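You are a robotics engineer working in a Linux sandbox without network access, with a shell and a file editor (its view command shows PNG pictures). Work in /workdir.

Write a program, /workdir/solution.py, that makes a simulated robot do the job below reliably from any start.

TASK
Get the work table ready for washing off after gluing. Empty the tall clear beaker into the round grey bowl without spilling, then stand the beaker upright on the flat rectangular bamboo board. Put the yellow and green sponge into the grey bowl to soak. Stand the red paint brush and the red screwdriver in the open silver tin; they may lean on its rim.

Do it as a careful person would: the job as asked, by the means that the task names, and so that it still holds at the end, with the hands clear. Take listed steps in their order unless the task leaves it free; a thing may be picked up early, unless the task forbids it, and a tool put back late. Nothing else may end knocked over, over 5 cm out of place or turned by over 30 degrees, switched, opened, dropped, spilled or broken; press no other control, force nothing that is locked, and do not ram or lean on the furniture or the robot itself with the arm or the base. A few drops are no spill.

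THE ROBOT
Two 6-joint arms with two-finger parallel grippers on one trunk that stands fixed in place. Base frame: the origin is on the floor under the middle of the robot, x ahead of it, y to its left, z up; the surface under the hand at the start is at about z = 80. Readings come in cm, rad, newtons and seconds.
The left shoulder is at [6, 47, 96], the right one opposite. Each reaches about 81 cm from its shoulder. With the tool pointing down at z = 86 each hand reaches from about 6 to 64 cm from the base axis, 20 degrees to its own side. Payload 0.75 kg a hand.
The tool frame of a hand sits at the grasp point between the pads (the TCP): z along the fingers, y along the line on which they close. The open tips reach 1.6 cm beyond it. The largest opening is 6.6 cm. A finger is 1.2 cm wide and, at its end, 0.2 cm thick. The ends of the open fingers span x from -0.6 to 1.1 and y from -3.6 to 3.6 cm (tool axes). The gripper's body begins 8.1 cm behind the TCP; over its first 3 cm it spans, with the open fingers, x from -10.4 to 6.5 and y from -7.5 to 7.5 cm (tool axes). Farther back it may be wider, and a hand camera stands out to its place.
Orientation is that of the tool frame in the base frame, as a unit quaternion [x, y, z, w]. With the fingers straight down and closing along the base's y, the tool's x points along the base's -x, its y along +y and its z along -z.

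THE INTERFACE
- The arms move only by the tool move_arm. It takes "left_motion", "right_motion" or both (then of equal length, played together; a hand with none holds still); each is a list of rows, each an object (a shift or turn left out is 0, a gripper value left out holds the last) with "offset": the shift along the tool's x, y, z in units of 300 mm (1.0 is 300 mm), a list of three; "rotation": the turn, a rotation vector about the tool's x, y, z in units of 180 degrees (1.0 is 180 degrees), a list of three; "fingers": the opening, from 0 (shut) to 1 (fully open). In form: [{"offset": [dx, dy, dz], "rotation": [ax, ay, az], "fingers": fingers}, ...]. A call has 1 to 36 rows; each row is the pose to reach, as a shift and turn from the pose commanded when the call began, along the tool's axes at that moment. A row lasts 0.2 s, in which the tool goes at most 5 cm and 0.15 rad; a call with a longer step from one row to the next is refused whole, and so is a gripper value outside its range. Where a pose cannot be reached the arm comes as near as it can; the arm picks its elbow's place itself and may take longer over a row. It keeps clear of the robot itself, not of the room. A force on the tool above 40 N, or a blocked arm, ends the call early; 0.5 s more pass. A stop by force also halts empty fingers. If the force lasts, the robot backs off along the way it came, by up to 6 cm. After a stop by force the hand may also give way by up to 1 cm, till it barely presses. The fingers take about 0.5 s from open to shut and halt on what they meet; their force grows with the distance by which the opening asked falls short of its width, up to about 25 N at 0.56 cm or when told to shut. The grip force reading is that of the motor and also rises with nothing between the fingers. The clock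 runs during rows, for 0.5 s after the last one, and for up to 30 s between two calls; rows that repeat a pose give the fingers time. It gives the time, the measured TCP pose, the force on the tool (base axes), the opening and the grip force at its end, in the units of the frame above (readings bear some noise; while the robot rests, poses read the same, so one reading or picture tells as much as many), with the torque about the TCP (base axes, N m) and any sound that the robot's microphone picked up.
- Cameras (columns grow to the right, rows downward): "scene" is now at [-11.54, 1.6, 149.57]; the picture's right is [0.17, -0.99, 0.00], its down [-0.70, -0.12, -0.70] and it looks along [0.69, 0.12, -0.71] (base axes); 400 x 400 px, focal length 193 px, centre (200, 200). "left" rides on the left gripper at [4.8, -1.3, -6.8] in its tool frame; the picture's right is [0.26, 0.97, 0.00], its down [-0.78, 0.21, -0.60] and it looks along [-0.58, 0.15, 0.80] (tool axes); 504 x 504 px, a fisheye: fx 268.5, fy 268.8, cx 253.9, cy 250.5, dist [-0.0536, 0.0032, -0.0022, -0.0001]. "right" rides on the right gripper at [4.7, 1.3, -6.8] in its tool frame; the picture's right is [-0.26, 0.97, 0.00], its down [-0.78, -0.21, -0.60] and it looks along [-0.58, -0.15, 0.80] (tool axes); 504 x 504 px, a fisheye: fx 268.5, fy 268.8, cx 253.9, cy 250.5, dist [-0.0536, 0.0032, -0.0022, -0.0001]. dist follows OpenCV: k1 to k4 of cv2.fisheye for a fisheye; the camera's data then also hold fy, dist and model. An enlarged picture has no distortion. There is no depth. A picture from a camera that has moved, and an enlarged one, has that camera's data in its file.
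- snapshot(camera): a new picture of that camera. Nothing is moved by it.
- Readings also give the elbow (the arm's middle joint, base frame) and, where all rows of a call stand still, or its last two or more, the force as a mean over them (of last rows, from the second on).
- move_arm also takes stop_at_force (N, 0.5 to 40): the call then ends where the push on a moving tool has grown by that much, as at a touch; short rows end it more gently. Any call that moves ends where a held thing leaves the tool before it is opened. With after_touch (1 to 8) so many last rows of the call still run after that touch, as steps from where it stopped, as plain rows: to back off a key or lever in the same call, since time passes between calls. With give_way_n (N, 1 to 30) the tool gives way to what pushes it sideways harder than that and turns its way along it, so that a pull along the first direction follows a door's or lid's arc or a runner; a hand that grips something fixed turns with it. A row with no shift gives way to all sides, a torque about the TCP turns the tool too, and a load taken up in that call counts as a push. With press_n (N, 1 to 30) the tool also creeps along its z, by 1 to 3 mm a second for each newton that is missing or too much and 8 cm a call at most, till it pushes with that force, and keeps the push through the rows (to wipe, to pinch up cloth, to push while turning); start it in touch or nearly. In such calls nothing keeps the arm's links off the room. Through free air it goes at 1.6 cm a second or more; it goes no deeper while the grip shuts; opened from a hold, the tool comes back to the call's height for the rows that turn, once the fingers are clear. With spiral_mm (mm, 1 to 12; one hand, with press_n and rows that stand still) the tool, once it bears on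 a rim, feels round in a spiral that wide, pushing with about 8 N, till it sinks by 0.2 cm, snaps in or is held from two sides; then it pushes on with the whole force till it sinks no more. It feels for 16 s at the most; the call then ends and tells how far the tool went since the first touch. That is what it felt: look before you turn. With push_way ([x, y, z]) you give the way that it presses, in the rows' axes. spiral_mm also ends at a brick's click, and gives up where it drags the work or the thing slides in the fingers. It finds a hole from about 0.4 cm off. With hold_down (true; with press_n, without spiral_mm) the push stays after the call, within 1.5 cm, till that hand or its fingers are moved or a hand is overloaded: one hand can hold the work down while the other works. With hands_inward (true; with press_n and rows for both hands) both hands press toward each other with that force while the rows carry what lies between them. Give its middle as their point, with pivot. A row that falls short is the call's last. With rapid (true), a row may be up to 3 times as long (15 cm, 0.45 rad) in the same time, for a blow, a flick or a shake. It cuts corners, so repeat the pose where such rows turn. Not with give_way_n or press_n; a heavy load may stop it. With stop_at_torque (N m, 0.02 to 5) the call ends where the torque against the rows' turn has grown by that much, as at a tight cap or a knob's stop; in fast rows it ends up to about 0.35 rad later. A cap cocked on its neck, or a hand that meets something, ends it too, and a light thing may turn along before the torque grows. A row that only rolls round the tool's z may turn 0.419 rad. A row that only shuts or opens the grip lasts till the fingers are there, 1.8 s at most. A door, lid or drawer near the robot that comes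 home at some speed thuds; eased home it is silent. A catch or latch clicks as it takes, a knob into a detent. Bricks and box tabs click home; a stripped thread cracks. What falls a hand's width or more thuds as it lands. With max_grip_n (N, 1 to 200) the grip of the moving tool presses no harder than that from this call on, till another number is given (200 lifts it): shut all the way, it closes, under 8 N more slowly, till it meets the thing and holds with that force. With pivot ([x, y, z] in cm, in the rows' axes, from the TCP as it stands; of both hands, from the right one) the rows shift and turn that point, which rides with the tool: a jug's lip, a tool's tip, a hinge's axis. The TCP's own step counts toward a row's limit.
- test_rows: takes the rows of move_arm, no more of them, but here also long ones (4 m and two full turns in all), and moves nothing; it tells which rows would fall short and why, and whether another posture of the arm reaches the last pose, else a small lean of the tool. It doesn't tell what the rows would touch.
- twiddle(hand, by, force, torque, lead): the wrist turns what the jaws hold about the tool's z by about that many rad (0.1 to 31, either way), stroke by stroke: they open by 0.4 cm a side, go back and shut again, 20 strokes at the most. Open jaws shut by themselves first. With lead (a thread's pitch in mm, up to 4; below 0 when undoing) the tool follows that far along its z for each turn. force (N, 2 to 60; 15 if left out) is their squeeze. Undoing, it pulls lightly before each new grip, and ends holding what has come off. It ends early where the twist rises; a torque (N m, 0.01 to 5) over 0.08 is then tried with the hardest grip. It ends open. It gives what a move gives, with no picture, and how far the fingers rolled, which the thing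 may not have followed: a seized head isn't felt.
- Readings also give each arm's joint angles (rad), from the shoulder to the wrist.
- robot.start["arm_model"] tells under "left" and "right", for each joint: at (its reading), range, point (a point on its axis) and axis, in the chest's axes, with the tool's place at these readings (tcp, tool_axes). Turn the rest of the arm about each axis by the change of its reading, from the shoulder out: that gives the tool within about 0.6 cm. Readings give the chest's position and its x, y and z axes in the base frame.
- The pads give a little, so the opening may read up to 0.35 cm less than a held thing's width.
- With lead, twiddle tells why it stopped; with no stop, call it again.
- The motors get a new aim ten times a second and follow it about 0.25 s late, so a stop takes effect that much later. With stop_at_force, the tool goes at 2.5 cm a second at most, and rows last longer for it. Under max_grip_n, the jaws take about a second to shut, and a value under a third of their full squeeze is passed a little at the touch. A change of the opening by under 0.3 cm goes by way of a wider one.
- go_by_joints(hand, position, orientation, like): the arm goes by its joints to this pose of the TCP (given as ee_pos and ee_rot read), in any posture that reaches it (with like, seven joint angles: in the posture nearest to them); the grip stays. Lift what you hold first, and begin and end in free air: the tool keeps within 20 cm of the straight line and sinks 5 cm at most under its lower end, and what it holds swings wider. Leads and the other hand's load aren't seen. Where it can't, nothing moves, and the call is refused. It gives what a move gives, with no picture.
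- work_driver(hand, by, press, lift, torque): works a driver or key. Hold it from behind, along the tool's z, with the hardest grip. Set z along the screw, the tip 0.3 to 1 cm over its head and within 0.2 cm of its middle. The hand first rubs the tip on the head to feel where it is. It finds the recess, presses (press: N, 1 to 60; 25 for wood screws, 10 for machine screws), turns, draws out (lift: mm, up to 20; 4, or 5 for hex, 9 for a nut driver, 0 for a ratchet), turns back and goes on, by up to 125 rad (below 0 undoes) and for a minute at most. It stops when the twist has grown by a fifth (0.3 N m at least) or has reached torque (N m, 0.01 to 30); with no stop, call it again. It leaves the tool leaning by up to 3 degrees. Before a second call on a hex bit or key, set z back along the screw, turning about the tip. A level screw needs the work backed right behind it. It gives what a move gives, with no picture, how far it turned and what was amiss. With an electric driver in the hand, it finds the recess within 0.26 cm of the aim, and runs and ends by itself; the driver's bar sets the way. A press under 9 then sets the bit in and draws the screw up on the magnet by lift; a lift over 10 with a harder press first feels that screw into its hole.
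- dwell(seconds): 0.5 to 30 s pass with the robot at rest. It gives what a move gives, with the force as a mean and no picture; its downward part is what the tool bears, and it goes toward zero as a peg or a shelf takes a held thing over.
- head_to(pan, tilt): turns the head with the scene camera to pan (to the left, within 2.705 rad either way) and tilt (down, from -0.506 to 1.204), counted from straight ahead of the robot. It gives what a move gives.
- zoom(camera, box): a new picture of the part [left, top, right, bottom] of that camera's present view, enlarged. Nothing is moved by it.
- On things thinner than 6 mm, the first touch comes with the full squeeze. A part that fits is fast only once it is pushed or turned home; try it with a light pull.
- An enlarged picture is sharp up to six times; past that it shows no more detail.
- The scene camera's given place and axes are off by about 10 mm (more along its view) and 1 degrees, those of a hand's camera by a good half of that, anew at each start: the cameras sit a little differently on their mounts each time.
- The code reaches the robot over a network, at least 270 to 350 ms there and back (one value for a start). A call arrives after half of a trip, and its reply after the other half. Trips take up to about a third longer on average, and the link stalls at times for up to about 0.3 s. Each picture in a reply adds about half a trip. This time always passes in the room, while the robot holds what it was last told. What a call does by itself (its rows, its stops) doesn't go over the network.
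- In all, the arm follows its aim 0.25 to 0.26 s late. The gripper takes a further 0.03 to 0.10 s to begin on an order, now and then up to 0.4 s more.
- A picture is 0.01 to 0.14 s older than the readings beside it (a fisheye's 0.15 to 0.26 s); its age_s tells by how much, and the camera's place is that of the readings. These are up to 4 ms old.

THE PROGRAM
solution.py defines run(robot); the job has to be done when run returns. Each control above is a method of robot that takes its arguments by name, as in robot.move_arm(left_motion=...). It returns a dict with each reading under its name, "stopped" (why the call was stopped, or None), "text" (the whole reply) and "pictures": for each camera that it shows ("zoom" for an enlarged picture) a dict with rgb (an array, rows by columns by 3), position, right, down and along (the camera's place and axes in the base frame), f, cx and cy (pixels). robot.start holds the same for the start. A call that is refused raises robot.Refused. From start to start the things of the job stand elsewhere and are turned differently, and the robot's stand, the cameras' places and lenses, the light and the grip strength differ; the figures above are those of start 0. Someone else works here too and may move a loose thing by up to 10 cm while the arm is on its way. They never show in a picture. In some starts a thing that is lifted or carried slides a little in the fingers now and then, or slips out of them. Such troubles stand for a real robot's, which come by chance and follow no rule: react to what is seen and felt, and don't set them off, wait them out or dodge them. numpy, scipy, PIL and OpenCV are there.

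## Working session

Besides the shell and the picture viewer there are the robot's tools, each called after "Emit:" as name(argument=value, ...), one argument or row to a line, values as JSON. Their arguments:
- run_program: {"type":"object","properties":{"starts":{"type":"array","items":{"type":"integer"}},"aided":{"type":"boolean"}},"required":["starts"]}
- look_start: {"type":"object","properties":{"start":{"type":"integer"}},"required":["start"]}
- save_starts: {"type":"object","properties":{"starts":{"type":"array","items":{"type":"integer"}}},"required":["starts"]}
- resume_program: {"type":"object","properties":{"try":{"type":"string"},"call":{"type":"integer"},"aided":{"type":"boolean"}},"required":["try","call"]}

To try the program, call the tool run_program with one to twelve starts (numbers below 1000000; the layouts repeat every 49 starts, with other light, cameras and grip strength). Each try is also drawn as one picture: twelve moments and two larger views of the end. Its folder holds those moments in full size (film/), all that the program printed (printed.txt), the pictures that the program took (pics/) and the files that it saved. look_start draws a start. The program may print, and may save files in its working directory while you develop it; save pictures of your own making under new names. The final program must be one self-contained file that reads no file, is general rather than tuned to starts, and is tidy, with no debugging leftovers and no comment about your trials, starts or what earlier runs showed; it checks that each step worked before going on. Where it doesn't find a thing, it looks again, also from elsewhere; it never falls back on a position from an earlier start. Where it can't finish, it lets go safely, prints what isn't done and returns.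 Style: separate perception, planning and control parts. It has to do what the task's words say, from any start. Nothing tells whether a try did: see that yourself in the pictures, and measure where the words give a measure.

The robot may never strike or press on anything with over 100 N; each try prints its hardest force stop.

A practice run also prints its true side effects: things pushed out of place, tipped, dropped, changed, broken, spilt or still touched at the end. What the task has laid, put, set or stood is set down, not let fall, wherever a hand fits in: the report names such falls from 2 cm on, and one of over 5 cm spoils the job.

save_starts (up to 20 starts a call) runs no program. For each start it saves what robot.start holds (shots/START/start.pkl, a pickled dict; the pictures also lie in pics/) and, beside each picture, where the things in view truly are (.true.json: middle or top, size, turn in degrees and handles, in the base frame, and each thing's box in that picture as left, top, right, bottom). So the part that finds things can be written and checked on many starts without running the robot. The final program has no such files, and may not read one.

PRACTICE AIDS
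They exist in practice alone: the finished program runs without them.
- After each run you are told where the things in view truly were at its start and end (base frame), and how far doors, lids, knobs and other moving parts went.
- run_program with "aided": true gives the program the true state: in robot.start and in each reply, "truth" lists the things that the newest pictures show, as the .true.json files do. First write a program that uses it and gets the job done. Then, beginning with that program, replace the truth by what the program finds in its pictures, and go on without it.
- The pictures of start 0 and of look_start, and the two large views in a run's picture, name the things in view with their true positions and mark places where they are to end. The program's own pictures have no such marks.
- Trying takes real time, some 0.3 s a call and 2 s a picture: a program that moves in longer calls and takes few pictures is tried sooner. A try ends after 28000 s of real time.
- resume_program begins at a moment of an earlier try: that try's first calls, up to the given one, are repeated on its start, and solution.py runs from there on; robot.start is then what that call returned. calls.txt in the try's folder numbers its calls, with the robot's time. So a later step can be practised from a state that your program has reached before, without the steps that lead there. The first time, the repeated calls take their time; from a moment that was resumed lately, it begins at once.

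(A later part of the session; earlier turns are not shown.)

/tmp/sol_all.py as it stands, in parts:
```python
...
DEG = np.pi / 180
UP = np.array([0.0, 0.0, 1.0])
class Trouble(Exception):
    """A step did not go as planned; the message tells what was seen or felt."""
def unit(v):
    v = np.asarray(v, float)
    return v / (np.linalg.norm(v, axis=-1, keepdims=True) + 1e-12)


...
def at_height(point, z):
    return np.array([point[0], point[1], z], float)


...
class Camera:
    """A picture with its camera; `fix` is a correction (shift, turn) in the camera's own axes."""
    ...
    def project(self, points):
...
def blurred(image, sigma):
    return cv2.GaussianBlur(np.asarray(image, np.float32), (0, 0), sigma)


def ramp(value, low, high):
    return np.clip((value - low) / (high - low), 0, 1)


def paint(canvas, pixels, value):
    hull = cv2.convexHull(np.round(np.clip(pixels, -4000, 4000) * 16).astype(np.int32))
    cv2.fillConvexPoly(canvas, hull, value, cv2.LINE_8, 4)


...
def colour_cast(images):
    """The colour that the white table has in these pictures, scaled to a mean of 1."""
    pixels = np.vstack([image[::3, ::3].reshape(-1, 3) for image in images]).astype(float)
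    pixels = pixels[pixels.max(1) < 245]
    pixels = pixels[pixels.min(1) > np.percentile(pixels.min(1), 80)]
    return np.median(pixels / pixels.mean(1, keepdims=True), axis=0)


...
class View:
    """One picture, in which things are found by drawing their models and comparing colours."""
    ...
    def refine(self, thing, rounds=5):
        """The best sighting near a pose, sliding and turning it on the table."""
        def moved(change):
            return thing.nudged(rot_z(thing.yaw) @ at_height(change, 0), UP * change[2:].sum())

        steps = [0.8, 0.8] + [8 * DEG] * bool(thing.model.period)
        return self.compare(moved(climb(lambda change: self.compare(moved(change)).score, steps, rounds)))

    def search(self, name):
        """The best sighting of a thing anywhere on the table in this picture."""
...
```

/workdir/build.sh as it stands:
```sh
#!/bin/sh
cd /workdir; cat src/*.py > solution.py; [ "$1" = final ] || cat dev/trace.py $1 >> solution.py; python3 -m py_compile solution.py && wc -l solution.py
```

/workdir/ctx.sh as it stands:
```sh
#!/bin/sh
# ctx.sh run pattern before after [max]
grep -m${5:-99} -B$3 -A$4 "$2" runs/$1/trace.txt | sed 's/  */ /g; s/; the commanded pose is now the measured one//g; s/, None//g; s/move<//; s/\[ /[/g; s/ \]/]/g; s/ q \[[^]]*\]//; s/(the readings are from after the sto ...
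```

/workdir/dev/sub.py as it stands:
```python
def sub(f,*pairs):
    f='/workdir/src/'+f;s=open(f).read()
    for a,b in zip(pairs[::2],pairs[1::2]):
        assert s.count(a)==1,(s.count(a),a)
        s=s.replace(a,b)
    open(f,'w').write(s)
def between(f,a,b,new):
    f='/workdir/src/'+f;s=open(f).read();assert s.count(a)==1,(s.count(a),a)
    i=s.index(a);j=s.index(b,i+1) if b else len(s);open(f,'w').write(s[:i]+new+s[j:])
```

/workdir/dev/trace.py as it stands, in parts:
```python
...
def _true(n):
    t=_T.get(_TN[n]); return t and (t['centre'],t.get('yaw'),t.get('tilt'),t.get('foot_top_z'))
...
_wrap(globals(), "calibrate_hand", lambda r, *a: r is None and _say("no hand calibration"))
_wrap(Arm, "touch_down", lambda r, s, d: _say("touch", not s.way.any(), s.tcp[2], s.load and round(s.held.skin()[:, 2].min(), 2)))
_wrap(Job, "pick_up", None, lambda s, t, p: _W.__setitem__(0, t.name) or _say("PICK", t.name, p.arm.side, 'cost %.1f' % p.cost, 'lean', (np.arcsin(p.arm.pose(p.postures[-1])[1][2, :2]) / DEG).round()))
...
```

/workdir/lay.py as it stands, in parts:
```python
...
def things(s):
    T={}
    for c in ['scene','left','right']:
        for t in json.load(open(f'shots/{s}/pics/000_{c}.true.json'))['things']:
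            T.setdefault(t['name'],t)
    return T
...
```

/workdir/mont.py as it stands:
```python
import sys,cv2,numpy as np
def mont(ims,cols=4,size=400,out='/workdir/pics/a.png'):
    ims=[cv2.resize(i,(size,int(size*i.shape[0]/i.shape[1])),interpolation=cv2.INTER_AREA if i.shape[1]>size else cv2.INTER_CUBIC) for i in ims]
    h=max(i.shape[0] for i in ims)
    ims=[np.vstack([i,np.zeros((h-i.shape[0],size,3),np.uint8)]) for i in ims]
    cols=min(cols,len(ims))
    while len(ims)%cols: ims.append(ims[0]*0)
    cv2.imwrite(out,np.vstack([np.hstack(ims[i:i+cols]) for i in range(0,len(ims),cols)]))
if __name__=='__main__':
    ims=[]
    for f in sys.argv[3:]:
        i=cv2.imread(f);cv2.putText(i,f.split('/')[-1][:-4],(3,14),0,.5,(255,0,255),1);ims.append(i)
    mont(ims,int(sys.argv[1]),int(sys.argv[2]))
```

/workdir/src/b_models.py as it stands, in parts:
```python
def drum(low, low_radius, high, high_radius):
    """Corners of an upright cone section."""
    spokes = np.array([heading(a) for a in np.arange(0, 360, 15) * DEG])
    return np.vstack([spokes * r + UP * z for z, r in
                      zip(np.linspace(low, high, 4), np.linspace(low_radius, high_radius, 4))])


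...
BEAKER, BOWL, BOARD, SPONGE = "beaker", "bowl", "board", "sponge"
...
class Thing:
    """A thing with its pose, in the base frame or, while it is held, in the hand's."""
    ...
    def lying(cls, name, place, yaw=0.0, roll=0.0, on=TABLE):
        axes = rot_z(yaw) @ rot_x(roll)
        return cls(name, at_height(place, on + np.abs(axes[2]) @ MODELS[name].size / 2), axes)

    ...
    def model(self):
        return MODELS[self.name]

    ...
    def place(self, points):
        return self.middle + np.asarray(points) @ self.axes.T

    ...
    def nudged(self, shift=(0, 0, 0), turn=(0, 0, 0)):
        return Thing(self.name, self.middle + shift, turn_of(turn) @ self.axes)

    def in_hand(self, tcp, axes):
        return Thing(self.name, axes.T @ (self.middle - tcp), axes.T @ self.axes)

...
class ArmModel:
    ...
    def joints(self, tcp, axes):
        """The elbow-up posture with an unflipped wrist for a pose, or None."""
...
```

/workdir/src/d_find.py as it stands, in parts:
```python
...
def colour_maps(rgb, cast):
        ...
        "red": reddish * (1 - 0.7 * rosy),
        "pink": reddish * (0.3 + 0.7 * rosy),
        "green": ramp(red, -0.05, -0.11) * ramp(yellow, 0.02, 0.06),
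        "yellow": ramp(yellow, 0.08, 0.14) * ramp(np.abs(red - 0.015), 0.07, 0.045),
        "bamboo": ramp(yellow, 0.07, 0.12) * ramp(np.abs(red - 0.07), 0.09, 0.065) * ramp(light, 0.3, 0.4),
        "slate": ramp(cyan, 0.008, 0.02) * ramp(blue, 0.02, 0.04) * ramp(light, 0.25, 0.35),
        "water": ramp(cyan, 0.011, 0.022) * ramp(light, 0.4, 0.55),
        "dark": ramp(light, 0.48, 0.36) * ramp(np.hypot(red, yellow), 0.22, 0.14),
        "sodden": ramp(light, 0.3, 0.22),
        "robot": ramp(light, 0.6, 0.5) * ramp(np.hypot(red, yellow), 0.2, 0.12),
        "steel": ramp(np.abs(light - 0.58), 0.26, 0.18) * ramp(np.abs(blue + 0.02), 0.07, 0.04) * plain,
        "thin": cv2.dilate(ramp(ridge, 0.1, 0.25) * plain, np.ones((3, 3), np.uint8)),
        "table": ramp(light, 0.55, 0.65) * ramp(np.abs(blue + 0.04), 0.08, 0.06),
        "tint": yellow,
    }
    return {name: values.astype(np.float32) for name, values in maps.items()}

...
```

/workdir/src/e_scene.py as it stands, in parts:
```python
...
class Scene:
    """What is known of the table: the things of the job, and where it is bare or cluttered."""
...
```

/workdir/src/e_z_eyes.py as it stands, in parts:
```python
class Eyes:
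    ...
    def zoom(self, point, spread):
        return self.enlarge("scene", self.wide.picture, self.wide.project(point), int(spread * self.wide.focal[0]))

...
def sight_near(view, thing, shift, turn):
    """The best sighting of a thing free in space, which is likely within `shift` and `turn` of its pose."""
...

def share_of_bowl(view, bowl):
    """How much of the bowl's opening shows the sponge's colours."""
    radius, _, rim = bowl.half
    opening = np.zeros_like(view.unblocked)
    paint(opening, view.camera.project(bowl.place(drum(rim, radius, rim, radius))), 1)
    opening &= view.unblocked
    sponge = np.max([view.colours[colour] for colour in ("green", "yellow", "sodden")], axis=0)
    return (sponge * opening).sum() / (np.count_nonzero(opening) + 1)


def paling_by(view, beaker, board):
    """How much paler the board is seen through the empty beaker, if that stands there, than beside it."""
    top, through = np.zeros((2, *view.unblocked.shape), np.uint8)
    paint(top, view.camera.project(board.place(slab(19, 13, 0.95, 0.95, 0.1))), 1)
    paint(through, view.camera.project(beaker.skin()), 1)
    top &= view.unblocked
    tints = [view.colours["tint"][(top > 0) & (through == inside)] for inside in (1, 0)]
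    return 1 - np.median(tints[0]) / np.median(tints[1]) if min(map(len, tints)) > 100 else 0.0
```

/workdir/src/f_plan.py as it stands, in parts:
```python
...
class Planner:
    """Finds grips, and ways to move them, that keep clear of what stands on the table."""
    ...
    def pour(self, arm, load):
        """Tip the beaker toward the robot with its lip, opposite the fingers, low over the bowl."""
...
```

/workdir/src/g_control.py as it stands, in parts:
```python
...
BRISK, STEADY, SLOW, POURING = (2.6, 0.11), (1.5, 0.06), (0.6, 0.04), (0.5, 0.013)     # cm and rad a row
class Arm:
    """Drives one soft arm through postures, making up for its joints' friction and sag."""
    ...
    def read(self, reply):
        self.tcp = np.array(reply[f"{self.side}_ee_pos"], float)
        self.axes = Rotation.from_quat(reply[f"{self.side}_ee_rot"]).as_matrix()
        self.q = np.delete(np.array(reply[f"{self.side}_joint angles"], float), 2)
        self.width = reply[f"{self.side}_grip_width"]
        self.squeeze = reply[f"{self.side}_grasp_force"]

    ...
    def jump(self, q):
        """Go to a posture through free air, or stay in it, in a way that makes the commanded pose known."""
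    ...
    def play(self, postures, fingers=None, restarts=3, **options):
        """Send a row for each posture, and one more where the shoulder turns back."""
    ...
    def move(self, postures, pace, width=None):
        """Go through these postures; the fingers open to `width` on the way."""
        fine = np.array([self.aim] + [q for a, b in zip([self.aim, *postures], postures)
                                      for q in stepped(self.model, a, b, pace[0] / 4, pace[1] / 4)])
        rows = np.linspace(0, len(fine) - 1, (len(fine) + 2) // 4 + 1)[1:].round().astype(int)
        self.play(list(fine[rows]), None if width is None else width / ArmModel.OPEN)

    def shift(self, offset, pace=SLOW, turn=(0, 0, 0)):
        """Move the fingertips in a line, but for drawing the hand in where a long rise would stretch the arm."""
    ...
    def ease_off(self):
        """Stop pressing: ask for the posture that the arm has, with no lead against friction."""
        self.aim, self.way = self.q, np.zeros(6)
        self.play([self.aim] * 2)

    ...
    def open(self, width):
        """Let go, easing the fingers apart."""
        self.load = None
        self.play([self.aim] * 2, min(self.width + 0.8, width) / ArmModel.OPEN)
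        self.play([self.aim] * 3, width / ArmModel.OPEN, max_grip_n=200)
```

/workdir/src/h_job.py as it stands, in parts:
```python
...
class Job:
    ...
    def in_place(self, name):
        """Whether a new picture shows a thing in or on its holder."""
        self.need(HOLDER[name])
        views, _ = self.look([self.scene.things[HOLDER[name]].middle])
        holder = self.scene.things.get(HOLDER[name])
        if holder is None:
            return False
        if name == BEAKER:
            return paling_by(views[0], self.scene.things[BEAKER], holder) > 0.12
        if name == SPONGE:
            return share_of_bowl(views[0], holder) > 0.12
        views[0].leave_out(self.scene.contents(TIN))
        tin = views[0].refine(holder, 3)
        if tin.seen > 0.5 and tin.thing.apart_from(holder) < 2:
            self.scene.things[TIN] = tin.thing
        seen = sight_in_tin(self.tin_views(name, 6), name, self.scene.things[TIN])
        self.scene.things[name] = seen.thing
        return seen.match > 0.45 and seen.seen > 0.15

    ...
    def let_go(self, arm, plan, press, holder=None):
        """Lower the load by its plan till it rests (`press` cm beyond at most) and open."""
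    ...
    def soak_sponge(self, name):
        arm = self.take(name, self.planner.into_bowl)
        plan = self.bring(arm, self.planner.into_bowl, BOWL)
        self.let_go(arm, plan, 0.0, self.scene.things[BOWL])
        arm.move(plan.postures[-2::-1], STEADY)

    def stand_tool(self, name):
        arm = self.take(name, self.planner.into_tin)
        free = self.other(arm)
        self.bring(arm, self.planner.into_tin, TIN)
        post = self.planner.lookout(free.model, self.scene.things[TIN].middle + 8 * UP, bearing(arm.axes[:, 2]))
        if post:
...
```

View /workdir/pics/a.png

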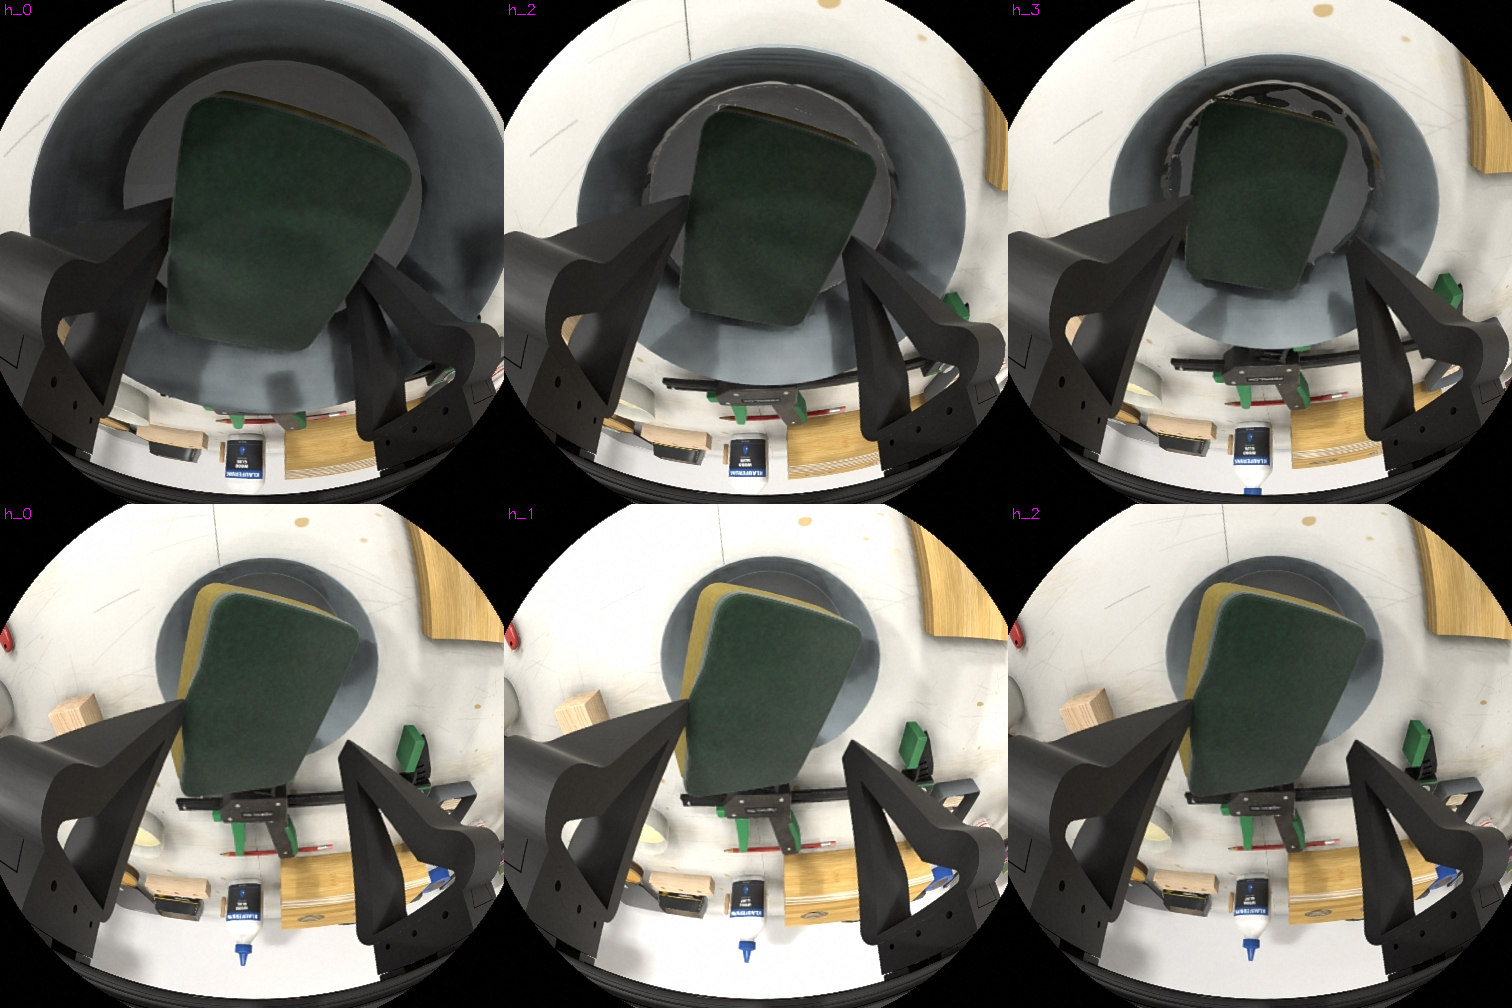

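```bash
cd /workdir && cat > dev/exp_stick.py <<'EOF'

def _run(robot):
    arm = Arm(robot, "left")
    def show(tag):
        p = robot.snapshot(camera="left")
        cv2.imwrite(f"h_{tag}.png", p["pictures"]["left"]["rgb"][..., ::-1])
        print(tag, arm.tcp, [(x["centre"], x.get("top_z")) for x in p["truth"] if x["name"] in ("sponge", "grey water bowl")])
    arm.jump(arm.q)
    arm.shift((89 - arm.tcp[2]) * UP); show("a")
    arm.shift(-3.5 * UP); show("b")
    arm.shift(-1.3 * UP); show("c")
    arm.shift(-1.3 * UP); show("d")
    arm.shift(6 * UP); show("e")
    along = unit(at_height(arm.axes[:, 0], 0))
    arm.shift(-3.5 * UP)
    for i, d in enumerate((2, -4, 2)):
        arm.shift(d * along); show("f%d" % i)
    arm.shift(3.5 * UP); show("g")
EOF
./build.sh dev/exp_stick.py
```

```text
1812 solution.py
```

Emit:
resume_program(
  try="036_start1013",
  call=73,
  aided=true,
)

```text
start 1013: the program ran to its end; ended at 165 s after 20 calls; force stops 0; side effects: none; picture: runs/039_start1013/film.png
truly, at the start (base frame, cm): tall plastic beaker middle [41.0, 22.8, 86.0], turned 97.0 degrees; grey water bowl middle [55.0, 30.0, 83.0], turned -90.0 degrees; bamboo panel middle [42.3, 49.8, 80.9], turned -172.0 degrees; sponge middle [34.6, 10.0, 81.6]; paint brush middle [40.2, -1.4, 80.6], turned -163.0 degrees; brush tin middle [54.2, -6.9, 84.2], turned -2.0 degrees; grey sander stand middle [71.7, 181.6, 37.5], turned -90.0 degrees; red screwdriver middle [50.1, -23.2, 81.1], turned 19.0 degrees
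truly, at the end (base frame, cm): tall plastic beaker middle [42.7, 50.7, 87.9], turned 122.0 degrees; grey water bowl middle [55.1, 30.2, 83.0], turned -90.0 degrees; bamboo panel middle [42.3, 49.8, 80.9], turned -172.0 degrees; sponge middle [54.9, 30.3, 82.0]; paint brush middle [40.2, -1.4, 80.6], turned -163.0 degrees; brush tin middle [54.2, -6.9, 84.2], turned -2.0 degrees; red screwdriver middle [50.1, -23.2, 81.1], turned 19.0 degrees; green trigger clamp jaw middle [73.2, 29.3, 81.4], slid to 12.0 (shut 0.0, open 15.0); green trigger clamp release button middle [73.7, 23.1, 81.4], slid to -0.0 (shut 0.0, open 0.5); green trigger clamp middle [68.5, 34.0, 81.7], turned -90.0 degrees; maple glue block middle [62.0, 10.0, 81.6], turned 0.0 degrees; green trigger clamp trigger middle [78.4, 25.1, 81.3], turned to -0.0 degrees (shut 0.0, open 22.0); bamboo glue block middle [66.0, 2.5, 81.6], turned -62.0 degrees; pencil middle [85.0, 30.0, 80.4], turned -87.0 degrees; glue dish middle [78.0, 10.0, 81.7], turned -90.0 degrees; scrap tray middle [79.5, 56.0, 81.5], turned 0.0 degrees
truly, parts that move: green trigger clamp jaw slides from 0 (shut) to 150 (open) mm: 120 at the start, 120 to 120 on the way, 120 at the end; green trigger clamp release button slides from 0 (shut) to 5 (open) mm: -0 at the start, -0 to -0 on the way, -0 at the end; green trigger clamp trigger turns from 0 (shut) to 22 (open) degrees: -0 at the start, -0 to -0 on the way, -0 at the end
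a [55.14 29.97 88.74] [([55.0, 30.0, 83.0], None), ([54.6, 29.2, 84.6], 87.4)]
b [55.07 30.   85.29] [([55.0, 30.0, 83.0], None), ([54.8, 29.8, 82.2], 84.0)]
c [55.15 29.99 84.07] [([55.0, 30.0, 83.0], None), ([54.8, 29.8, 82.0], 83.6)]
d [55.12 29.98 82.67] [([55.0, 30.0, 83.0], None), ([54.8, 29.8, 82.0], 83.6)]
e [55.35 29.86 89.22] [([55.1, 30.2, 83.0], None), ([54.9, 30.3, 82.0], 83.6)]
f0 [53.36 30.57 85.56] [([55.1, 30.2, 83.0], None), ([54.9, 30.3, 82.0], 83.6)]
f1 [57.17 29.22 85.42] [([55.1, 30.2, 83.0], None), ([54.9, 30.3, 82.0], 83.6)]
f2 [55.2  29.88 85.5 ] [([55.1, 30.2, 83.0], None), ([54.9, 30.3, 82.0], 83.6)]
g [55.28 29.82 89.22] [([55.1, 30.2, 83.0], None), ([54.9, 30.3, 82.0], 83.6)]
```

```bash
cd /workdir && cat > dev/t12.py <<'EOF'
import glob,json,sys,cv2,numpy as np
exec(''.join(open(f).read() for f in sorted(glob.glob('/workdir/src/*.py'))))
np.set_printoptions(precision=2,suppress=True)
def pic(f):
    p=json.load(open(f[:-4]+'.json')); p['rgb']=cv2.imread(f)[...,::-1].copy(); return p
early=[pic(f) for f in sorted(glob.glob('runs/036_start1013/pics/*left.png'))]
light=np.max([blurred(p["rgb"].max(2)/np.percentile(p["rgb"],95),0.7) for p in early],axis=0)
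mask=cv2.dilate(ramp(light,0.7,0.3).astype(np.float32),np.ones((5,5),np.uint8))>0.6
ims=[]
for f in sorted(glob.glob('runs/03[79]_start1013/pics/*left.png')):
    p=pic(f); v=View(Camera(p),colour_cast([p['rgb']])); v.unblocked[mask]=0
    if not 93<p['position'][2]<98: continue
    th=Thing.lying(SPONGE,(55,30),-20*DEG,on=80.5)
    out=[]
    for rise in (0,2.5):
        s=sight_near(v,v.refine(th.nudged(rise*UP),2).thing,[0.8,0.8,0.8],np.array([15,8,5])*DEG); out.append((round(s.score,2),s.thing.middle))
    print(f,p['position'][2],out,[round(v.refine(th.nudged(r*UP),3).score,2) for r in (0,1,2,3,4)])
    ims.append(np.vstack([p['rgb'][...,::-1],(np.dstack([v.colours['sodden'],v.colours['green'],v.colours['yellow']])*255).astype(np.uint8)]))
cv2.imwrite('pics/a.png',cv2.resize(np.hstack(ims[:5]),None,fx=.55,fy=.55))
EOF
python3 dev/t12.py | sed 's/np.float64//g'
```

```text
runs/037_start1013/pics/099_left.png 94.3 [((0.83), array([55.22, 29.85, 81.61])), ((0.83), array([55.23, 29.84, 81.67]))] [(0.75), (0.68), (0.6), (0.52), (0.45)]
runs/037_start1013/pics/102_left.png 96.72 [((0.87), array([55.25, 29.93, 81.73])), ((0.87), array([55.28, 29.86, 81.71]))] [(0.81), (0.74), (0.66), (0.58), (0.51)]
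runs/039_start1013/pics/098_left.png 95.35 [((0.69), array([55.45, 29.88, 80.97])), ((0.72), array([55.05, 29.55, 82.18]))] [(0.66), (0.62), (0.55), (0.49), (0.42)]
runs/039_start1013/pics/107_left.png 95.91 [((0.86), array([55.52, 31.09, 81.69])), ((0.86), array([55.55, 31.07, 81.62]))] [(0.83), (0.73), (0.64), (0.55), (0.48)]
runs/039_start1013/pics/117_left.png 95.84 [((0.86), array([55.53, 31.05, 81.58])), ((0.86), array([55.51, 31.11, 81.56]))] [(0.83), (0.73), (0.64), (0.55), (0.48)]
```

View /workdir/pics/a.png

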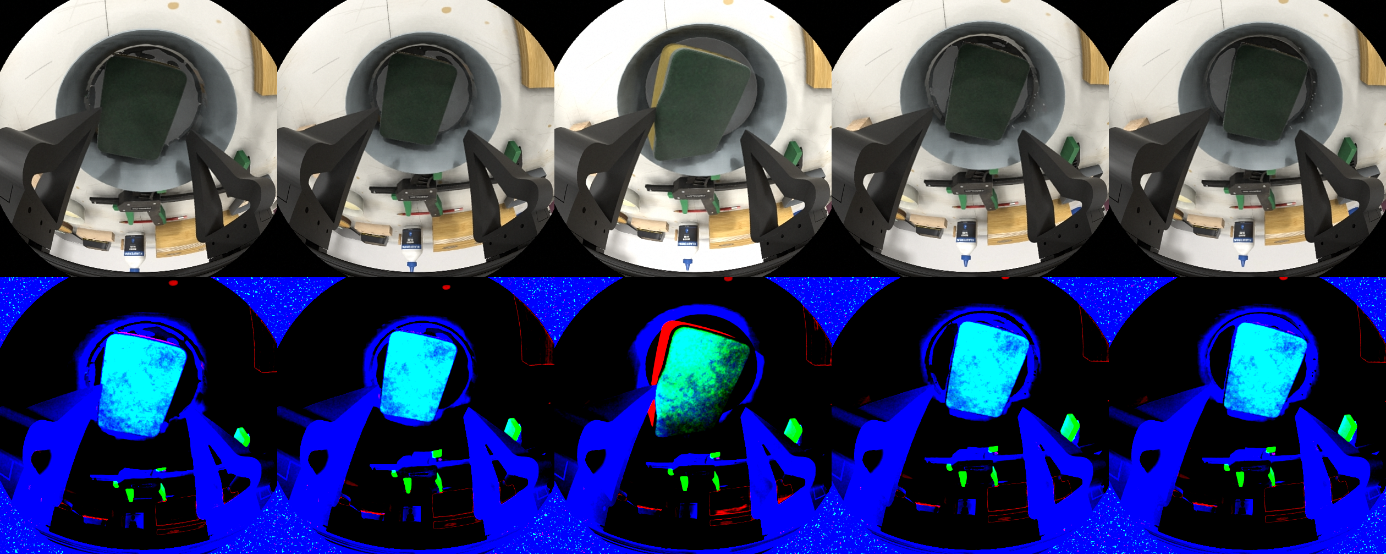

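```bash
cd /workdir && cat > dev/rec.py <<'EOF'
import glob,json,sys,cv2,re,os,numpy as np
exec(''.join(open(f).read() for f in sorted(glob.glob('/workdir/src/*.py'))))
np.set_printoptions(precision=2,suppress=True)
def pic(f):
    p=json.load(open(f[:-4]+'.json')); p['rgb']=cv2.imread(f)[...,::-1].copy(); return p
class Rec:
    def __init__(s,d):
        s.d=d; s.files=sorted(glob.glob(d+'/pics/*zoom.png')); s.pics=[pic(f) for f in s.files]
        s.fix=np.load(d+'/fix.npy'); s.cast=colour_cast([p['rgb'] for p in s.pics[2:6]]); s.trace=open(d+'/trace.txt').read()
        s.things={n:Thing.lying(n,m,y*DEG) for n,m,y in eval(s.trace.split('\n')[0].split('v01 ')[1])}
    def view(s,v):
        im=cv2.imread(glob.glob(f'{s.d}/{v}_*.jpg')[0])[...,::-1]
        p=min((p for p in s.pics if p['rgb'].shape==im.shape),key=lambda p:np.abs(p['rgb'][::4,::4,0].astype(int)-im[::4,::4,0]).mean())
        view=View(Camera(p,s.fix),s.cast)
        view.unblocked[(blurred(im[...,2].astype(int)-p['rgb'][...,2]-im[...,1]+p['rgb'][...,1],1)>30)]=0
        return view
EOF
cat > dev/t13.py <<'EOF'
exec(open('dev/rec.py').read())
for d in sorted(glob.glob('runs/02[389]_*')+glob.glob('runs/036_*')):
    t=open(d+'/trace.txt').read(); m=re.search(r'(v\d+) .*\nshare_of_bowl',t)
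    if not m: continue
    r=Rec(d); v=r.view(m[1]); b=eval(re.findall(r"\('bowl', (\[[^]]*\])",t[:m.end()])[-1])
    o=np.zeros_like(v.unblocked); paint(o,v.camera.project(np.array(b)+drum(-.5,2,-.5,2)),1); n=o.sum(); o&=v.unblocked
    sp=np.max([v.colours[c] for c in ("green","yellow","sodden")],axis=0)
    print(d.split('start')[1],'%.2f/%.2f'%((sp*o).sum()/(o.sum()+1),o.sum()/n),end=' | ')
EOF
python3 dev/t13.py
```

```text
198 0.46/1.00 | 211 0.51/1.00 | 232 0.51/1.00 | 233 0.67/1.00 | 235 0.44/1.00 | 241 0.58/1.00 | 244 0.51/1.00 | 248 0.56/1.00 | 249 0.59/1.00 | 250 0.71/1.00 | 251 0.59/1.00 | 252 0.51/1.00 | 253 0.61/1.00 | 254 0.57/1.00 | 255 0.55/1.00 | 258 0.46/1.00 | 281 0.57/1.00 | 294 0.48/1.00 | 295 0.63/1.00 | 305 0.56/1.00 | 306 0.49/1.00 | 308 0.42/1.00 | 310 0.52/1.00 | 313 0.69/1.00 | 314 0.35/1.00 | 315 0.55/1.00 | 316 0.72/1.00 | 1007 0.52/1.00 | 1013 0.00/1.00 | 1016 0.44/1.00 | 1060 0.34/1.00 | 1071 0.50/1.00 | 1098 0.32/1.00 | 41 0.48/1.00 | 
```

```bash
cd /workdir && cat > dev/t13.py <<'EOF'
exec(open('dev/rec.py').read())
A={0:[],1:[]}
for d in sorted(glob.glob('runs/02[389]_*')+glob.glob('runs/036_*')):
    t=open(d+'/trace.txt').read(); m=re.search(r'(v\d+) .*\nshare_of_bowl',t)
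    if not m or '1013' in d: continue
    r=Rec(d); b=eval(re.findall(r"\('bowl', (\[[^]]*\])",t[:m.end()])[-1])
    for k,name in enumerate((m[1],'v%02d'%(int(m[1][1:])-2))):
        v=r.view(name)
        o=np.zeros_like(v.unblocked); paint(o,v.camera.project(np.array(b)+drum(-.5,2,-.5,2)),1); o&=v.unblocked
        im=blurred(v.camera.rgb/r.cast,.7)+2; light=im.mean(2)/np.percentile(im.min(2),90); R,G,B=im[o>0].mean(0)
        A[k].append([*np.percentile(light[o>0],[15,50,85]),(R-G)/(R+G),(G-B)/(G+B),(2*G-R-B)/(2*G+R+B),share_of_bowl(v,Thing.lying(BOWL,b))])
np.set_printoptions(precision=3)
for k in A: print(np.percentile(A[k],[0,10,50,90,100],axis=0))
EOF
python3 dev/t13.py
```

```text
[[ 0.222  0.244  0.255 -0.097  0.031  0.045  0.162]
 [ 0.231  0.252  0.26  -0.096  0.034  0.051  0.194]
 [ 0.256  0.275  0.282 -0.085  0.045  0.066  0.231]
 [ 0.272  0.291  0.302 -0.063  0.051  0.071  0.324]
 [ 0.294  0.312  0.322 -0.059  0.054  0.073  0.392]]
[[ 0.448  0.465  0.477 -0.048 -0.033  0.004  0.065]
 [ 0.454  0.472  0.489 -0.045 -0.032  0.005  0.074]
 [ 0.469  0.491  0.509 -0.042 -0.027  0.006  0.124]
 [ 0.486  0.506  0.531 -0.038 -0.024  0.007  0.167]
 [ 0.499  0.527  0.55  -0.035 -0.022  0.009  0.231]]
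```

```bash
cd /workdir/dev && python3 - <<'EOF'
from sub import *
sub('d_find.py','ramp(light, 0.3, 0.22)','ramp(light, 0.42, 0.34)')
between('e_z_eyes.py','def share_of_bowl','def paling_by','''def share_of_bowl(view, bowl):
    """How much of the bowl's middle shows the sponge's colours."""
    middle = np.zeros_like(view.unblocked)
    paint(middle, view.camera.project(bowl.place(drum(-0.5, 2, -0.5, 2))), 1)
    middle &= view.unblocked
    sponge = np.max([view.colours[colour] for colour in ("green", "yellow", "sodden")], axis=0)
    return (sponge * middle).sum() / (np.count_nonzero(middle) + 1)


''')
sub('h_job.py','share_of_bowl(views[0], holder) > 0.12','share_of_bowl(views[0], holder) > 0.45',
'''        self.let_go(arm, plan, 0.0, self.scene.things[BOWL])
        arm.move(plan.postures[-2::-1], STEADY)
''','''        self.let_go(arm, plan, 0.0, self.scene.things[BOWL])
        for _ in range(self.TRIES):
            arm.move(plan.postures[-2::-1], SLOW)
            if self.in_place(name):
                return
            arm.move(plan.postures[1:], SLOW)       # setting it down again frees it from a fingertip
        raise Trouble("the sponge does not stay in the bowl")
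''')
EOF
cd /workdir; cat dev/exp_slip.py; sed 's/  */ /g' runs/025_start242/trace.txt | cut -c1-190 | head -8; sed 's/  */ /g' runs/026_start242/trace.txt | cut -c1-190 | head; cat runs/026_start242/printed.txt | head; sed -n 10,24p runs/029_start311/calls.txt
```

```text
def _run(robot):
    import pickle
    arm = Arm(robot, "left"); _W[0] = BEAKER; _D = []
    def shot():
        r = robot.snapshot(camera="left"); _S.append(r["pictures"]["left"]["rgb"][..., ::-1]); cv2.imwrite("seq.jpg", np.hstack(_S))
        t = _true(BEAKER); _say("in hand", t and arm.axes.T @ (np.array(t[0]) - arm.tcp), t, arm.width)
        _D.append((r["pictures"]["left"], arm.tcp, arm.axes, t)); pickle.dump(_D, open("d.pkl", "wb"))
    _S = []
    arm.jump(arm.q)
    S = Scene({BOWL: Thing.lying(BOWL, (60, 20))}); S.clutter = np.zeros((76, 151), bool); S.bare = ~S.clutter
    b = Thing.lying(BEAKER, (45.2, 19.9))
    axes = rot_z(bearing(-arm.axes[:, 0])) @ rot_y(np.pi); side = np.sign(axes[1, 1])
    tcp = at_height(b.middle - 4.2 * side * axes[:, 1], 92 - 4.6)
    col = Planner.column(arm.model, tcp, axes, 7.5, 12)
    arm.move(col, STEADY); shot()
    arm.grip(b.in_hand(tcp, axes)); shot()
    arm.move(col[::-1], STEADY); shot()
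    plan = Planner(S, [arm.model]).pour(arm.model, arm.load)
    q0 = arm.aim; q1 = arm.model.joints(arm.aimed[0] + [-8, 3, 4], turn_of([0.2, 0.2, 0]) @ arm.aimed[1])
    for k in range(3):
        arm.move([q1, q0] * 5, (3.2, 0.12)); shot()
    for q in np.linspace(arm.q, plan.postures[0], 3)[1:]:
        arm.move([q], STEADY); shot()
    for q in plan.postures[2::2] + plan.postures[3::-3]:
        arm.move([q], SLOW); shot()
in hand [0.2 3.58 4.27] ([43.2, 20.5, 97.1], -122.0, 4, [90.7, 103.5])
 m l 32.1 move<shift<_run [ 40.2 17.5 101.4] err [-0.02 -0.01 -0.12] F [ 19. -16. 4.] w 0.26 32.6 sp 51.7 ([38.3, 20.3, 93.8], -129.0, 6, [87.2, 100.3])
in hand [0.44 3.29 7.44] ([38.3, 20.2, 93.8], -129.0, 6, [87.2, 100.4])
 m l 34.3 move<shift<_run [ 36.2 20.5 101.4] err [-0.1 -0.15 -0.11] F [ 16. -13. 3.] w 0.26 33.2 sp 47.4 ([34.4, 23.2, 93.7], -130.0, 6, [87.1, 100.4])
in hand [0.35 3.4 7.54] ([34.3, 23.2, 93.7], -130.0, 6, [87.1, 100.3])
 m l 36.7 move<shift<_run [ 40.2 17.5 101.4] err [ 0.01 0.04 -0.12] F [-16. 13. -9.] w 0.26 33.0 sp 51.7 ([38.4, 20.4, 93.7], -129.0, 6, [87.1, 100.3])
in hand [0.27 3.25 7.54] ([38.5, 20.3, 93.7], -129.0, 6, [87.1, 100.3])
 m l 38.9 move<shift<_run [ 45.2 17.5 101.4] err [-0.05 0.02 -0.16] F [-21. 13. -11.] w 0.26 33.0 sp 55.1 ([43.0, 20.2, 93.7], -125.0, 6, [87.1, 100.2])
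 m l 18.1 move<_run<run [47.3 16.3 87.4] err [-0.09 -0.02 -0.02] F [ 3. -4. 6.] w 4.0 0.0 sp 52.7 ([44.9, 19.8, 86.0], -125.0, 0, [80.0, 92.0])
in hand [0.21 4.23 1.39] ([44.9, 19.8, 86.0], -125.0, 0, [80.0, 92.0]) 4.0
 m l 20.6 grip<_run<run [47.3 16.3 87.4] err [-0.06 0. -0.16] F [ 1. -1. 6.] w 0.31 32.8 sp 52.7 ([45.2, 19.2, 86.1], -125.0, 1, [80.0, 92.2])
 m l 21.9 grip<_run<run [47.3 16.3 87.4] err [-0.06 0. -0.16] F [-0. -1. 7.] w 0.31 32.9 sp 52.7 ([45.2, 19.2, 86.1], -125.0, 1, [80.0, 92.2])
in hand [0.29 3.56 1.15] ([45.2, 19.2, 86.1], -125.0, 1, [80.0, 92.2]) 0.31
 m l 25.5 move<_run<run [45.9 17.3 99.4] err [ 0.07 -0. 0.2 ] F [ 0. -0. -9.] w 0.61 0.2 sp 55.0 ([44.0, 19.9, 93.9], -123.0, 4, [87.5, 100.4])
TROUBLE the beaker is no longer between the fingers
Traceback (most recent call last):
  File "solution.py", line 1759, in run
    _run(_Spy(robot)); _say("cpu", round(_time.process_time()))
    ~~~~^^^^^^^^^^^^^
  File "solution.py", line 1778, in _run
    arm.move(col[::-1], STEADY); shot()
10 7.7 s zoom
11 12.8 s move_arm
12 13.1 s zoom
13 15.1 s move_arm
14 15.4 s zoom
15 18.6 s move_arm
16 18.9 s zoom
17 21.3 s move_arm
18 22.5 s move_arm
19 25.5 s move_arm
20 27.2 s move_arm
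21 31.2 s move_arm
22 32.5 s dwell
23 33.5 s go_by_joints
24 34.7 s move_arm
```

```bash
cd /workdir && cat > dev/exp_slip2.py <<'EOF'

def _run(robot):
    arm = Arm(robot, "left"); _W[0] = BEAKER; _S = []
    def shot():
        r = robot.snapshot(camera="left"); _S.append(r["pictures"]["left"]["rgb"][..., ::-1]); cv2.imwrite("h%d.png" % len(_S), _S[-1])
        t = _true(BEAKER); print(arm.tcp, "in hand", t and arm.axes.T @ (np.array(t[0]) - arm.tcp), t and t[2], arm.width, arm.squeeze)
    arm.jump(arm.q)
    S = Scene({BOWL: Thing.lying(BOWL, (55, 30))}); S.clutter = np.zeros((76, 151), bool); S.bare = ~S.clutter
    arm.load = Thing.lying(BEAKER, (40.6, 28.3)).in_hand(at_height(arm.tcp, 89.5), arm.axes); shot()
    plan = Planner(S, [arm.model]).pour(arm.model, arm.load)
    try:
        for q in np.linspace(arm.q, plan.postures[0], 7)[1:]:
            arm.move([q], STEADY); shot()
    except Trouble as t:
        print(t); shot()
EOF
./build.sh dev/exp_slip2.py
```

```text
1813 solution.py
```

Emit:
resume_program(
  try="029_start311",
  call=20,
  aided=true,
)

```text
start 311: the program ran to its end; ended at 37 s after 10 calls; force stops 0; side effects: water jug tipped; spilled 15 ml or g; water jug was dropped, not set down; something was spilt; picture: runs/040_start311/film.png
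truly, at the start (base frame, cm): tall plastic beaker middle [40.3, 28.2, 86.0], turned -3.0 degrees; grey water bowl middle [55.0, 30.0, 83.0], turned -90.0 degrees; bamboo panel middle [38.4, 48.3, 80.9], turned -17.0 degrees; sponge middle [43.2, 12.5, 81.6]; paint brush middle [34.6, -8.9, 80.6], turned -121.0 degrees; brush tin middle [46.2, -10.6, 84.2], turned 173.0 degrees; grey sander stand middle [71.7, 181.6, 37.5], turned -90.0 degrees; red screwdriver middle [49.3, -30.9, 81.1], turned -164.0 degrees
truly, at the end (base frame, cm): tall plastic beaker middle [53.0, 31.5, 87.2], turned 37.0 degrees; grey water bowl middle [53.9, 31.0, 83.0], turned -89.0 degrees; bamboo panel middle [38.4, 48.3, 80.9], turned -17.0 degrees; sponge middle [43.2, 12.5, 81.6]; paint brush middle [34.6, -8.9, 80.6], turned -121.0 degrees; brush tin middle [46.2, -10.6, 84.2], turned 173.0 degrees; red screwdriver middle [49.3, -30.9, 81.1], turned -164.0 degrees; green trigger clamp jaw middle [73.2, 29.3, 81.4], slid to 12.0 (shut 0.0, open 15.0); green trigger clamp release button middle [73.7, 23.1, 81.4], slid to -0.0 (shut 0.0, open 0.5); maple glue block middle [62.0, 10.0, 81.6], turned 0.0 degrees; green trigger clamp trigger middle [78.4, 25.1, 81.3], turned to -0.0 degrees (shut 0.0, open 22.0); green trigger clamp middle [68.5, 34.0, 81.7], turned -90.0 degrees; bamboo glue block middle [66.0, 2.5, 81.6], turned -62.0 degrees; glue dish middle [78.0, 10.0, 81.7], turned -90.0 degrees; pencil middle [85.0, 30.0, 80.4], turned -87.0 degrees; sanding block middle [64.5, -10.0, 81.5], turned -114.0 degrees
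truly, parts that move: long trigger clamp trigger turns from 0 (shut) to 22 (open) degrees: -0 at the start, -0 to -0 on the way, -0 at the end; green trigger clamp jaw slides from 0 (shut) to 150 (open) mm: 120 at the start, 120 to 120 on the way, 120 at the end; green trigger clamp trigger turns from 0 (shut) to 22 (open) degrees: -0 at the start, -0 to -0 on the way, -0 at the end; green trigger clamp release button slides from 0 (shut) to 5 (open) mm: -0 at the start, -0 to -0 on the way, -0 at the end
[ 44.41  26.4  100.8 ] in hand [0.88 4.01 3.48] 3 0.35 22.3
[ 47.9   26.08 100.24] in hand [0.91 4.01 3.5 ] 10 0.29 21.9
[ 51.38  25.88 100.19] in hand [0.86 3.88 3.39] 16 0.26 21.9
[ 54.86  25.98 100.21] in hand [0.78 3.94 3.37] 23 0.26 22.2
the beaker is no longer between the fingers
[ 58.08  26.07 100.76] in hand [-3.74 11.76  9.26] 53 0.0 16.8
```

```bash
cd /workdir && W=170 ./ctx.sh 029_start314 'TROUBLE' 20 6 1; python3 mont.py 4 400 runs/029_start314/v{25,26,29,31,32,33,35,36}_look.jpg
```

```text
 m r 191.3 pick_up<take [40.4 -5.7 92.8] err [0.13 0.35 0.83] F [9. 13. -3.] w 4.41 0.1 sp 55.2 
 m r 197.4 travel<step_aside [24. -40. 114.] err [0.05 0.16 -0.07] F [10. 4. 7.] w 6.61 0.0 sp 42.6 
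look look<survey<need v27 [('paint brush', [52.5, 2.8, 80.6], 2)]
PICK paint brush right cost 8.2 lean [23. -12.]
 m r 215.8 travel<pick_up [46.2 1.3 93.2] err [-0.1 0.12 0.23] F [-15. -20. -2.] w 4.41 0.0 sp 56.8 
look look<unmoved<pick_up v31 
 m r 218.5 pick_up<take [47.1 2.5 85.7] err [-0.02 0.2 0.29] F [-13. -18. 2.] w 4.41 0.0 sp 56.9 
look look<unmoved<pick_up v32 
 m r 220.8 shift<pick_up [47.1 2.5 83.4] err [-0.21 -0.01 0.01] F [3. 4. 6.] w 4.41 0.2 sp 56.4 
look look<stayed<pick_up v33 
 m r 222.7 shift<touch_down [47.1 2.5 83.1] err [-0.22 -0.04 -0.24] F [-4. -5. 4.] w 4.41 0.1 sp 56.4 
 m r 224.0 shift<touch_down [47.1 2.5 82.8] err [-0.2 0.04 -0.06] F [2. 2. 6.] w 4.41 0.1 sp 56.4 
 m r 225.2 shift<touch_down [47.1 2.5 82.5] err [-0.21 0.03 -0.14] F [-2. -3. 5.] w 4.41 0.0 sp 56.5 
 m r 226.5 shift<touch_down [47.1 2.5 82.2] err [-0.22 0.03 -0.06] F [4. 6. 5.] w 4.41 0.0 sp 56.3 
 m r 227.7 shift<touch_down [47.1 2.5 81.9] err [-0.2 0.05 0.01] F [1. 1. 6.] w 4.41 0.1 sp 56.4 
 m r 229.0 shift<touch_down [47.1 2.5 81.6] err [-0.19 0.07 0.31] F [-1. -2. 9.] w 4.44 0.9 sp 56.3 
 m r 230.2 ease_off<touch_down<pick_up [47. 2.6 81.9] err [-0.05 0.03 0.03] F [3. 4. -3.] w 4.41 0.1 sp 56.3 
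touch True 81.92 None
 m r 232.2 grip<pick_up<take [47. 2.6 81.9] err [-0.01 0.11 0.35] F [2. 3. -1.] w 0.0 26.0 sp 56.4 
 m r 233.5 grip<pick_up<take [47. 2.6 81.9] err [-0.01 0.11 0.36] F [2. 2. -2.] w 0.0 26.0 sp 56.4 
TROUBLE the fingers shut without the paint brush between them
 m r 236.2 open<recover [47. 2.6 81.9] err [-0.02 0.14 0.39] F [-3. -5. -3.] w 0.8 0.1 sp 56.4 
 m r 237.8 open<recover [47. 2.6 81.9] err [-0.04 0.15 0.49] F [-10. -14. -2.] w 4.41 0.2 sp 56.4 
 m r 240.5 shift<recover [46.5 1.9 92.9] err [0.03 0.22 0.7] F [1. 2. -7.] w 4.41 0.0 sp 57.5 
 m r 246.7 travel<step_aside [24. -40. 114.] err [0.03 0.08 -0.04] F [9. 5. 8.] w 6.61 0.1 sp 42.6 
weak paint brush v34 0.46 1.00
look look<survey<recover v34 [('paint brush', [52.6, 3.4, 80.6], -8)]
```

View /workdir/pics/a.png

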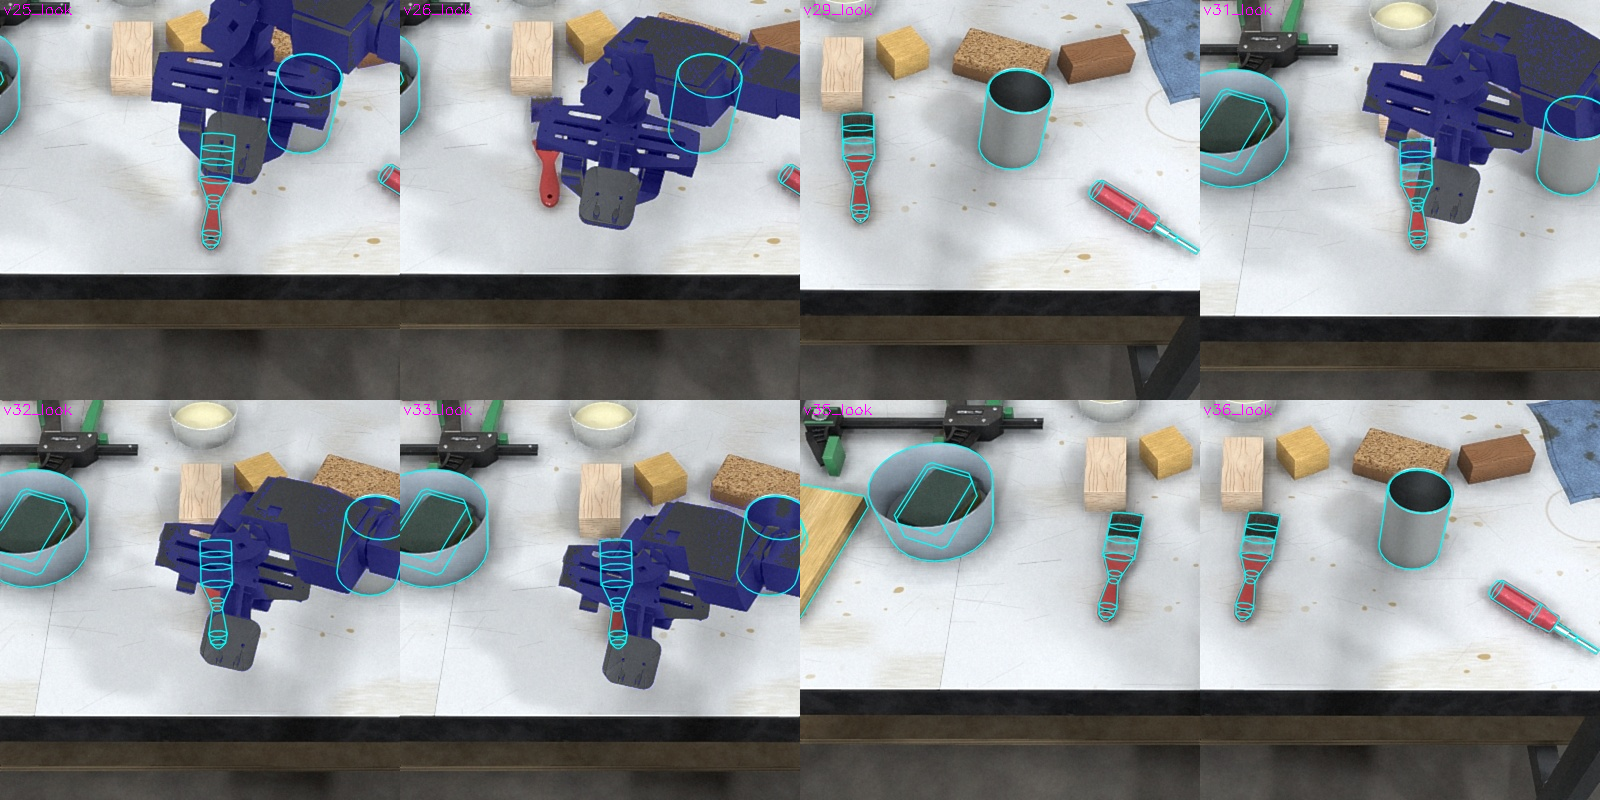

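```bash
cd /workdir && grep -h -A1 "^touch True .* None" runs/029*/trace.txt runs/036*/trace.txt | grep grip | sed 's/.*err \[\([^]]*\)\].* w \([0-9.]*\) .*/\1 \2/' | awk '{printf "%s/%s ", $3, $4}'; cd dev; python3 - <<'EOF'
from sub import *
between('g_control.py','    def ease_off','    def grip','''    def ease_off(self):
        """Take back all but a trace of the push with which the hand bears on something."""
        tcp, axes = self.aimed
        q = self.model.joints(tcp + (self.lag - 0.1) * UP, axes)
        self.aim = self.q if q is None else q
        self.play([self.aim] * 2)

''')
EOF
cd ..; sed -i 's|_say("touch", not s.way.any(),|_say("touch",|' dev/trace.py; python3 - <<'EOF'
import cv2,numpy as np
a=cv2.imread('runs/029_start312/pics/009_zoom.png').astype(np.float32); b=cv2.imread('runs/029_start312/pics/008_zoom.png').astype(np.float32)
def st(a): 
    a=cv2.GaussianBlur(a,(0,0),1.0); return np.clip((a-225)*8.5,0,255).astype(np.uint8)
print(a[290:300,120:135].mean((0,1)),a[330:340,40:55].mean((0,1)),a[330:340,40:55].std((0,1)), b[230:250,150:220].mean((0,1)), b[230,150:220:6])
w=cv2.imread('runs/029_start312/pics/005_scene.png')[130:210,110:190]; w0=cv2.imread('runs/029_start312/pics/000_scene.png')[185:265,135:215]
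cv2.imwrite('pics/a.png',np.hstack([st(a),cv2.resize(w,(400,400),interpolation=cv2.INTER_CUBIC),cv2.resize(w0,(400,400),interpolation=cv2.INTER_CUBIC),cv2.resize(cv2.imread('runs/029_start312/pics/000_left.png'),(400,400))]))
EOF
```

```text
-0./2.09 0.1/2.13 0.04/2.22 0.06/2.14 0.07/2.03 0.14/2.11 0.3/2.2 0.13/2.17 0.29/2.07 0.07/2.11 0.11/2.05 0.12/2.11 0.02/1.99 0.07/2.11 0.35/0.0 0.1/2.06 0.05/2.1 0.13/2.05 0.07/2.08 0.1/2.07 0.3/2.14 0.15/2.16 0.12/2.1 0.13/2.12 0.02/2.09 0.09/2.02 0.11/2.13 0.16/2.16 0.23/2.17 0.08/2.15 0.06/2.05 0.14/2.12 0.03/2.21 0.02/2.13 0.12/2.07 -0./2.11 [254.49333 254.63333 254.48   ] [254.37334 254.29333 254.27333] [0.934856  0.9629581 1.0701811] [231.385 254.335 254.38 ] [[222. 255. 254.]
 [253. 255. 254.]
 [245. 254. 254.]
 [250. 255. 255.]
 [208. 255. 255.]
 [203. 255. 255.]
 [212. 255. 253.]
 [254. 255. 255.]
 [251. 254. 254.]
 [240. 254. 253.]
 [243. 255. 255.]
 [209. 253. 254.]]
```

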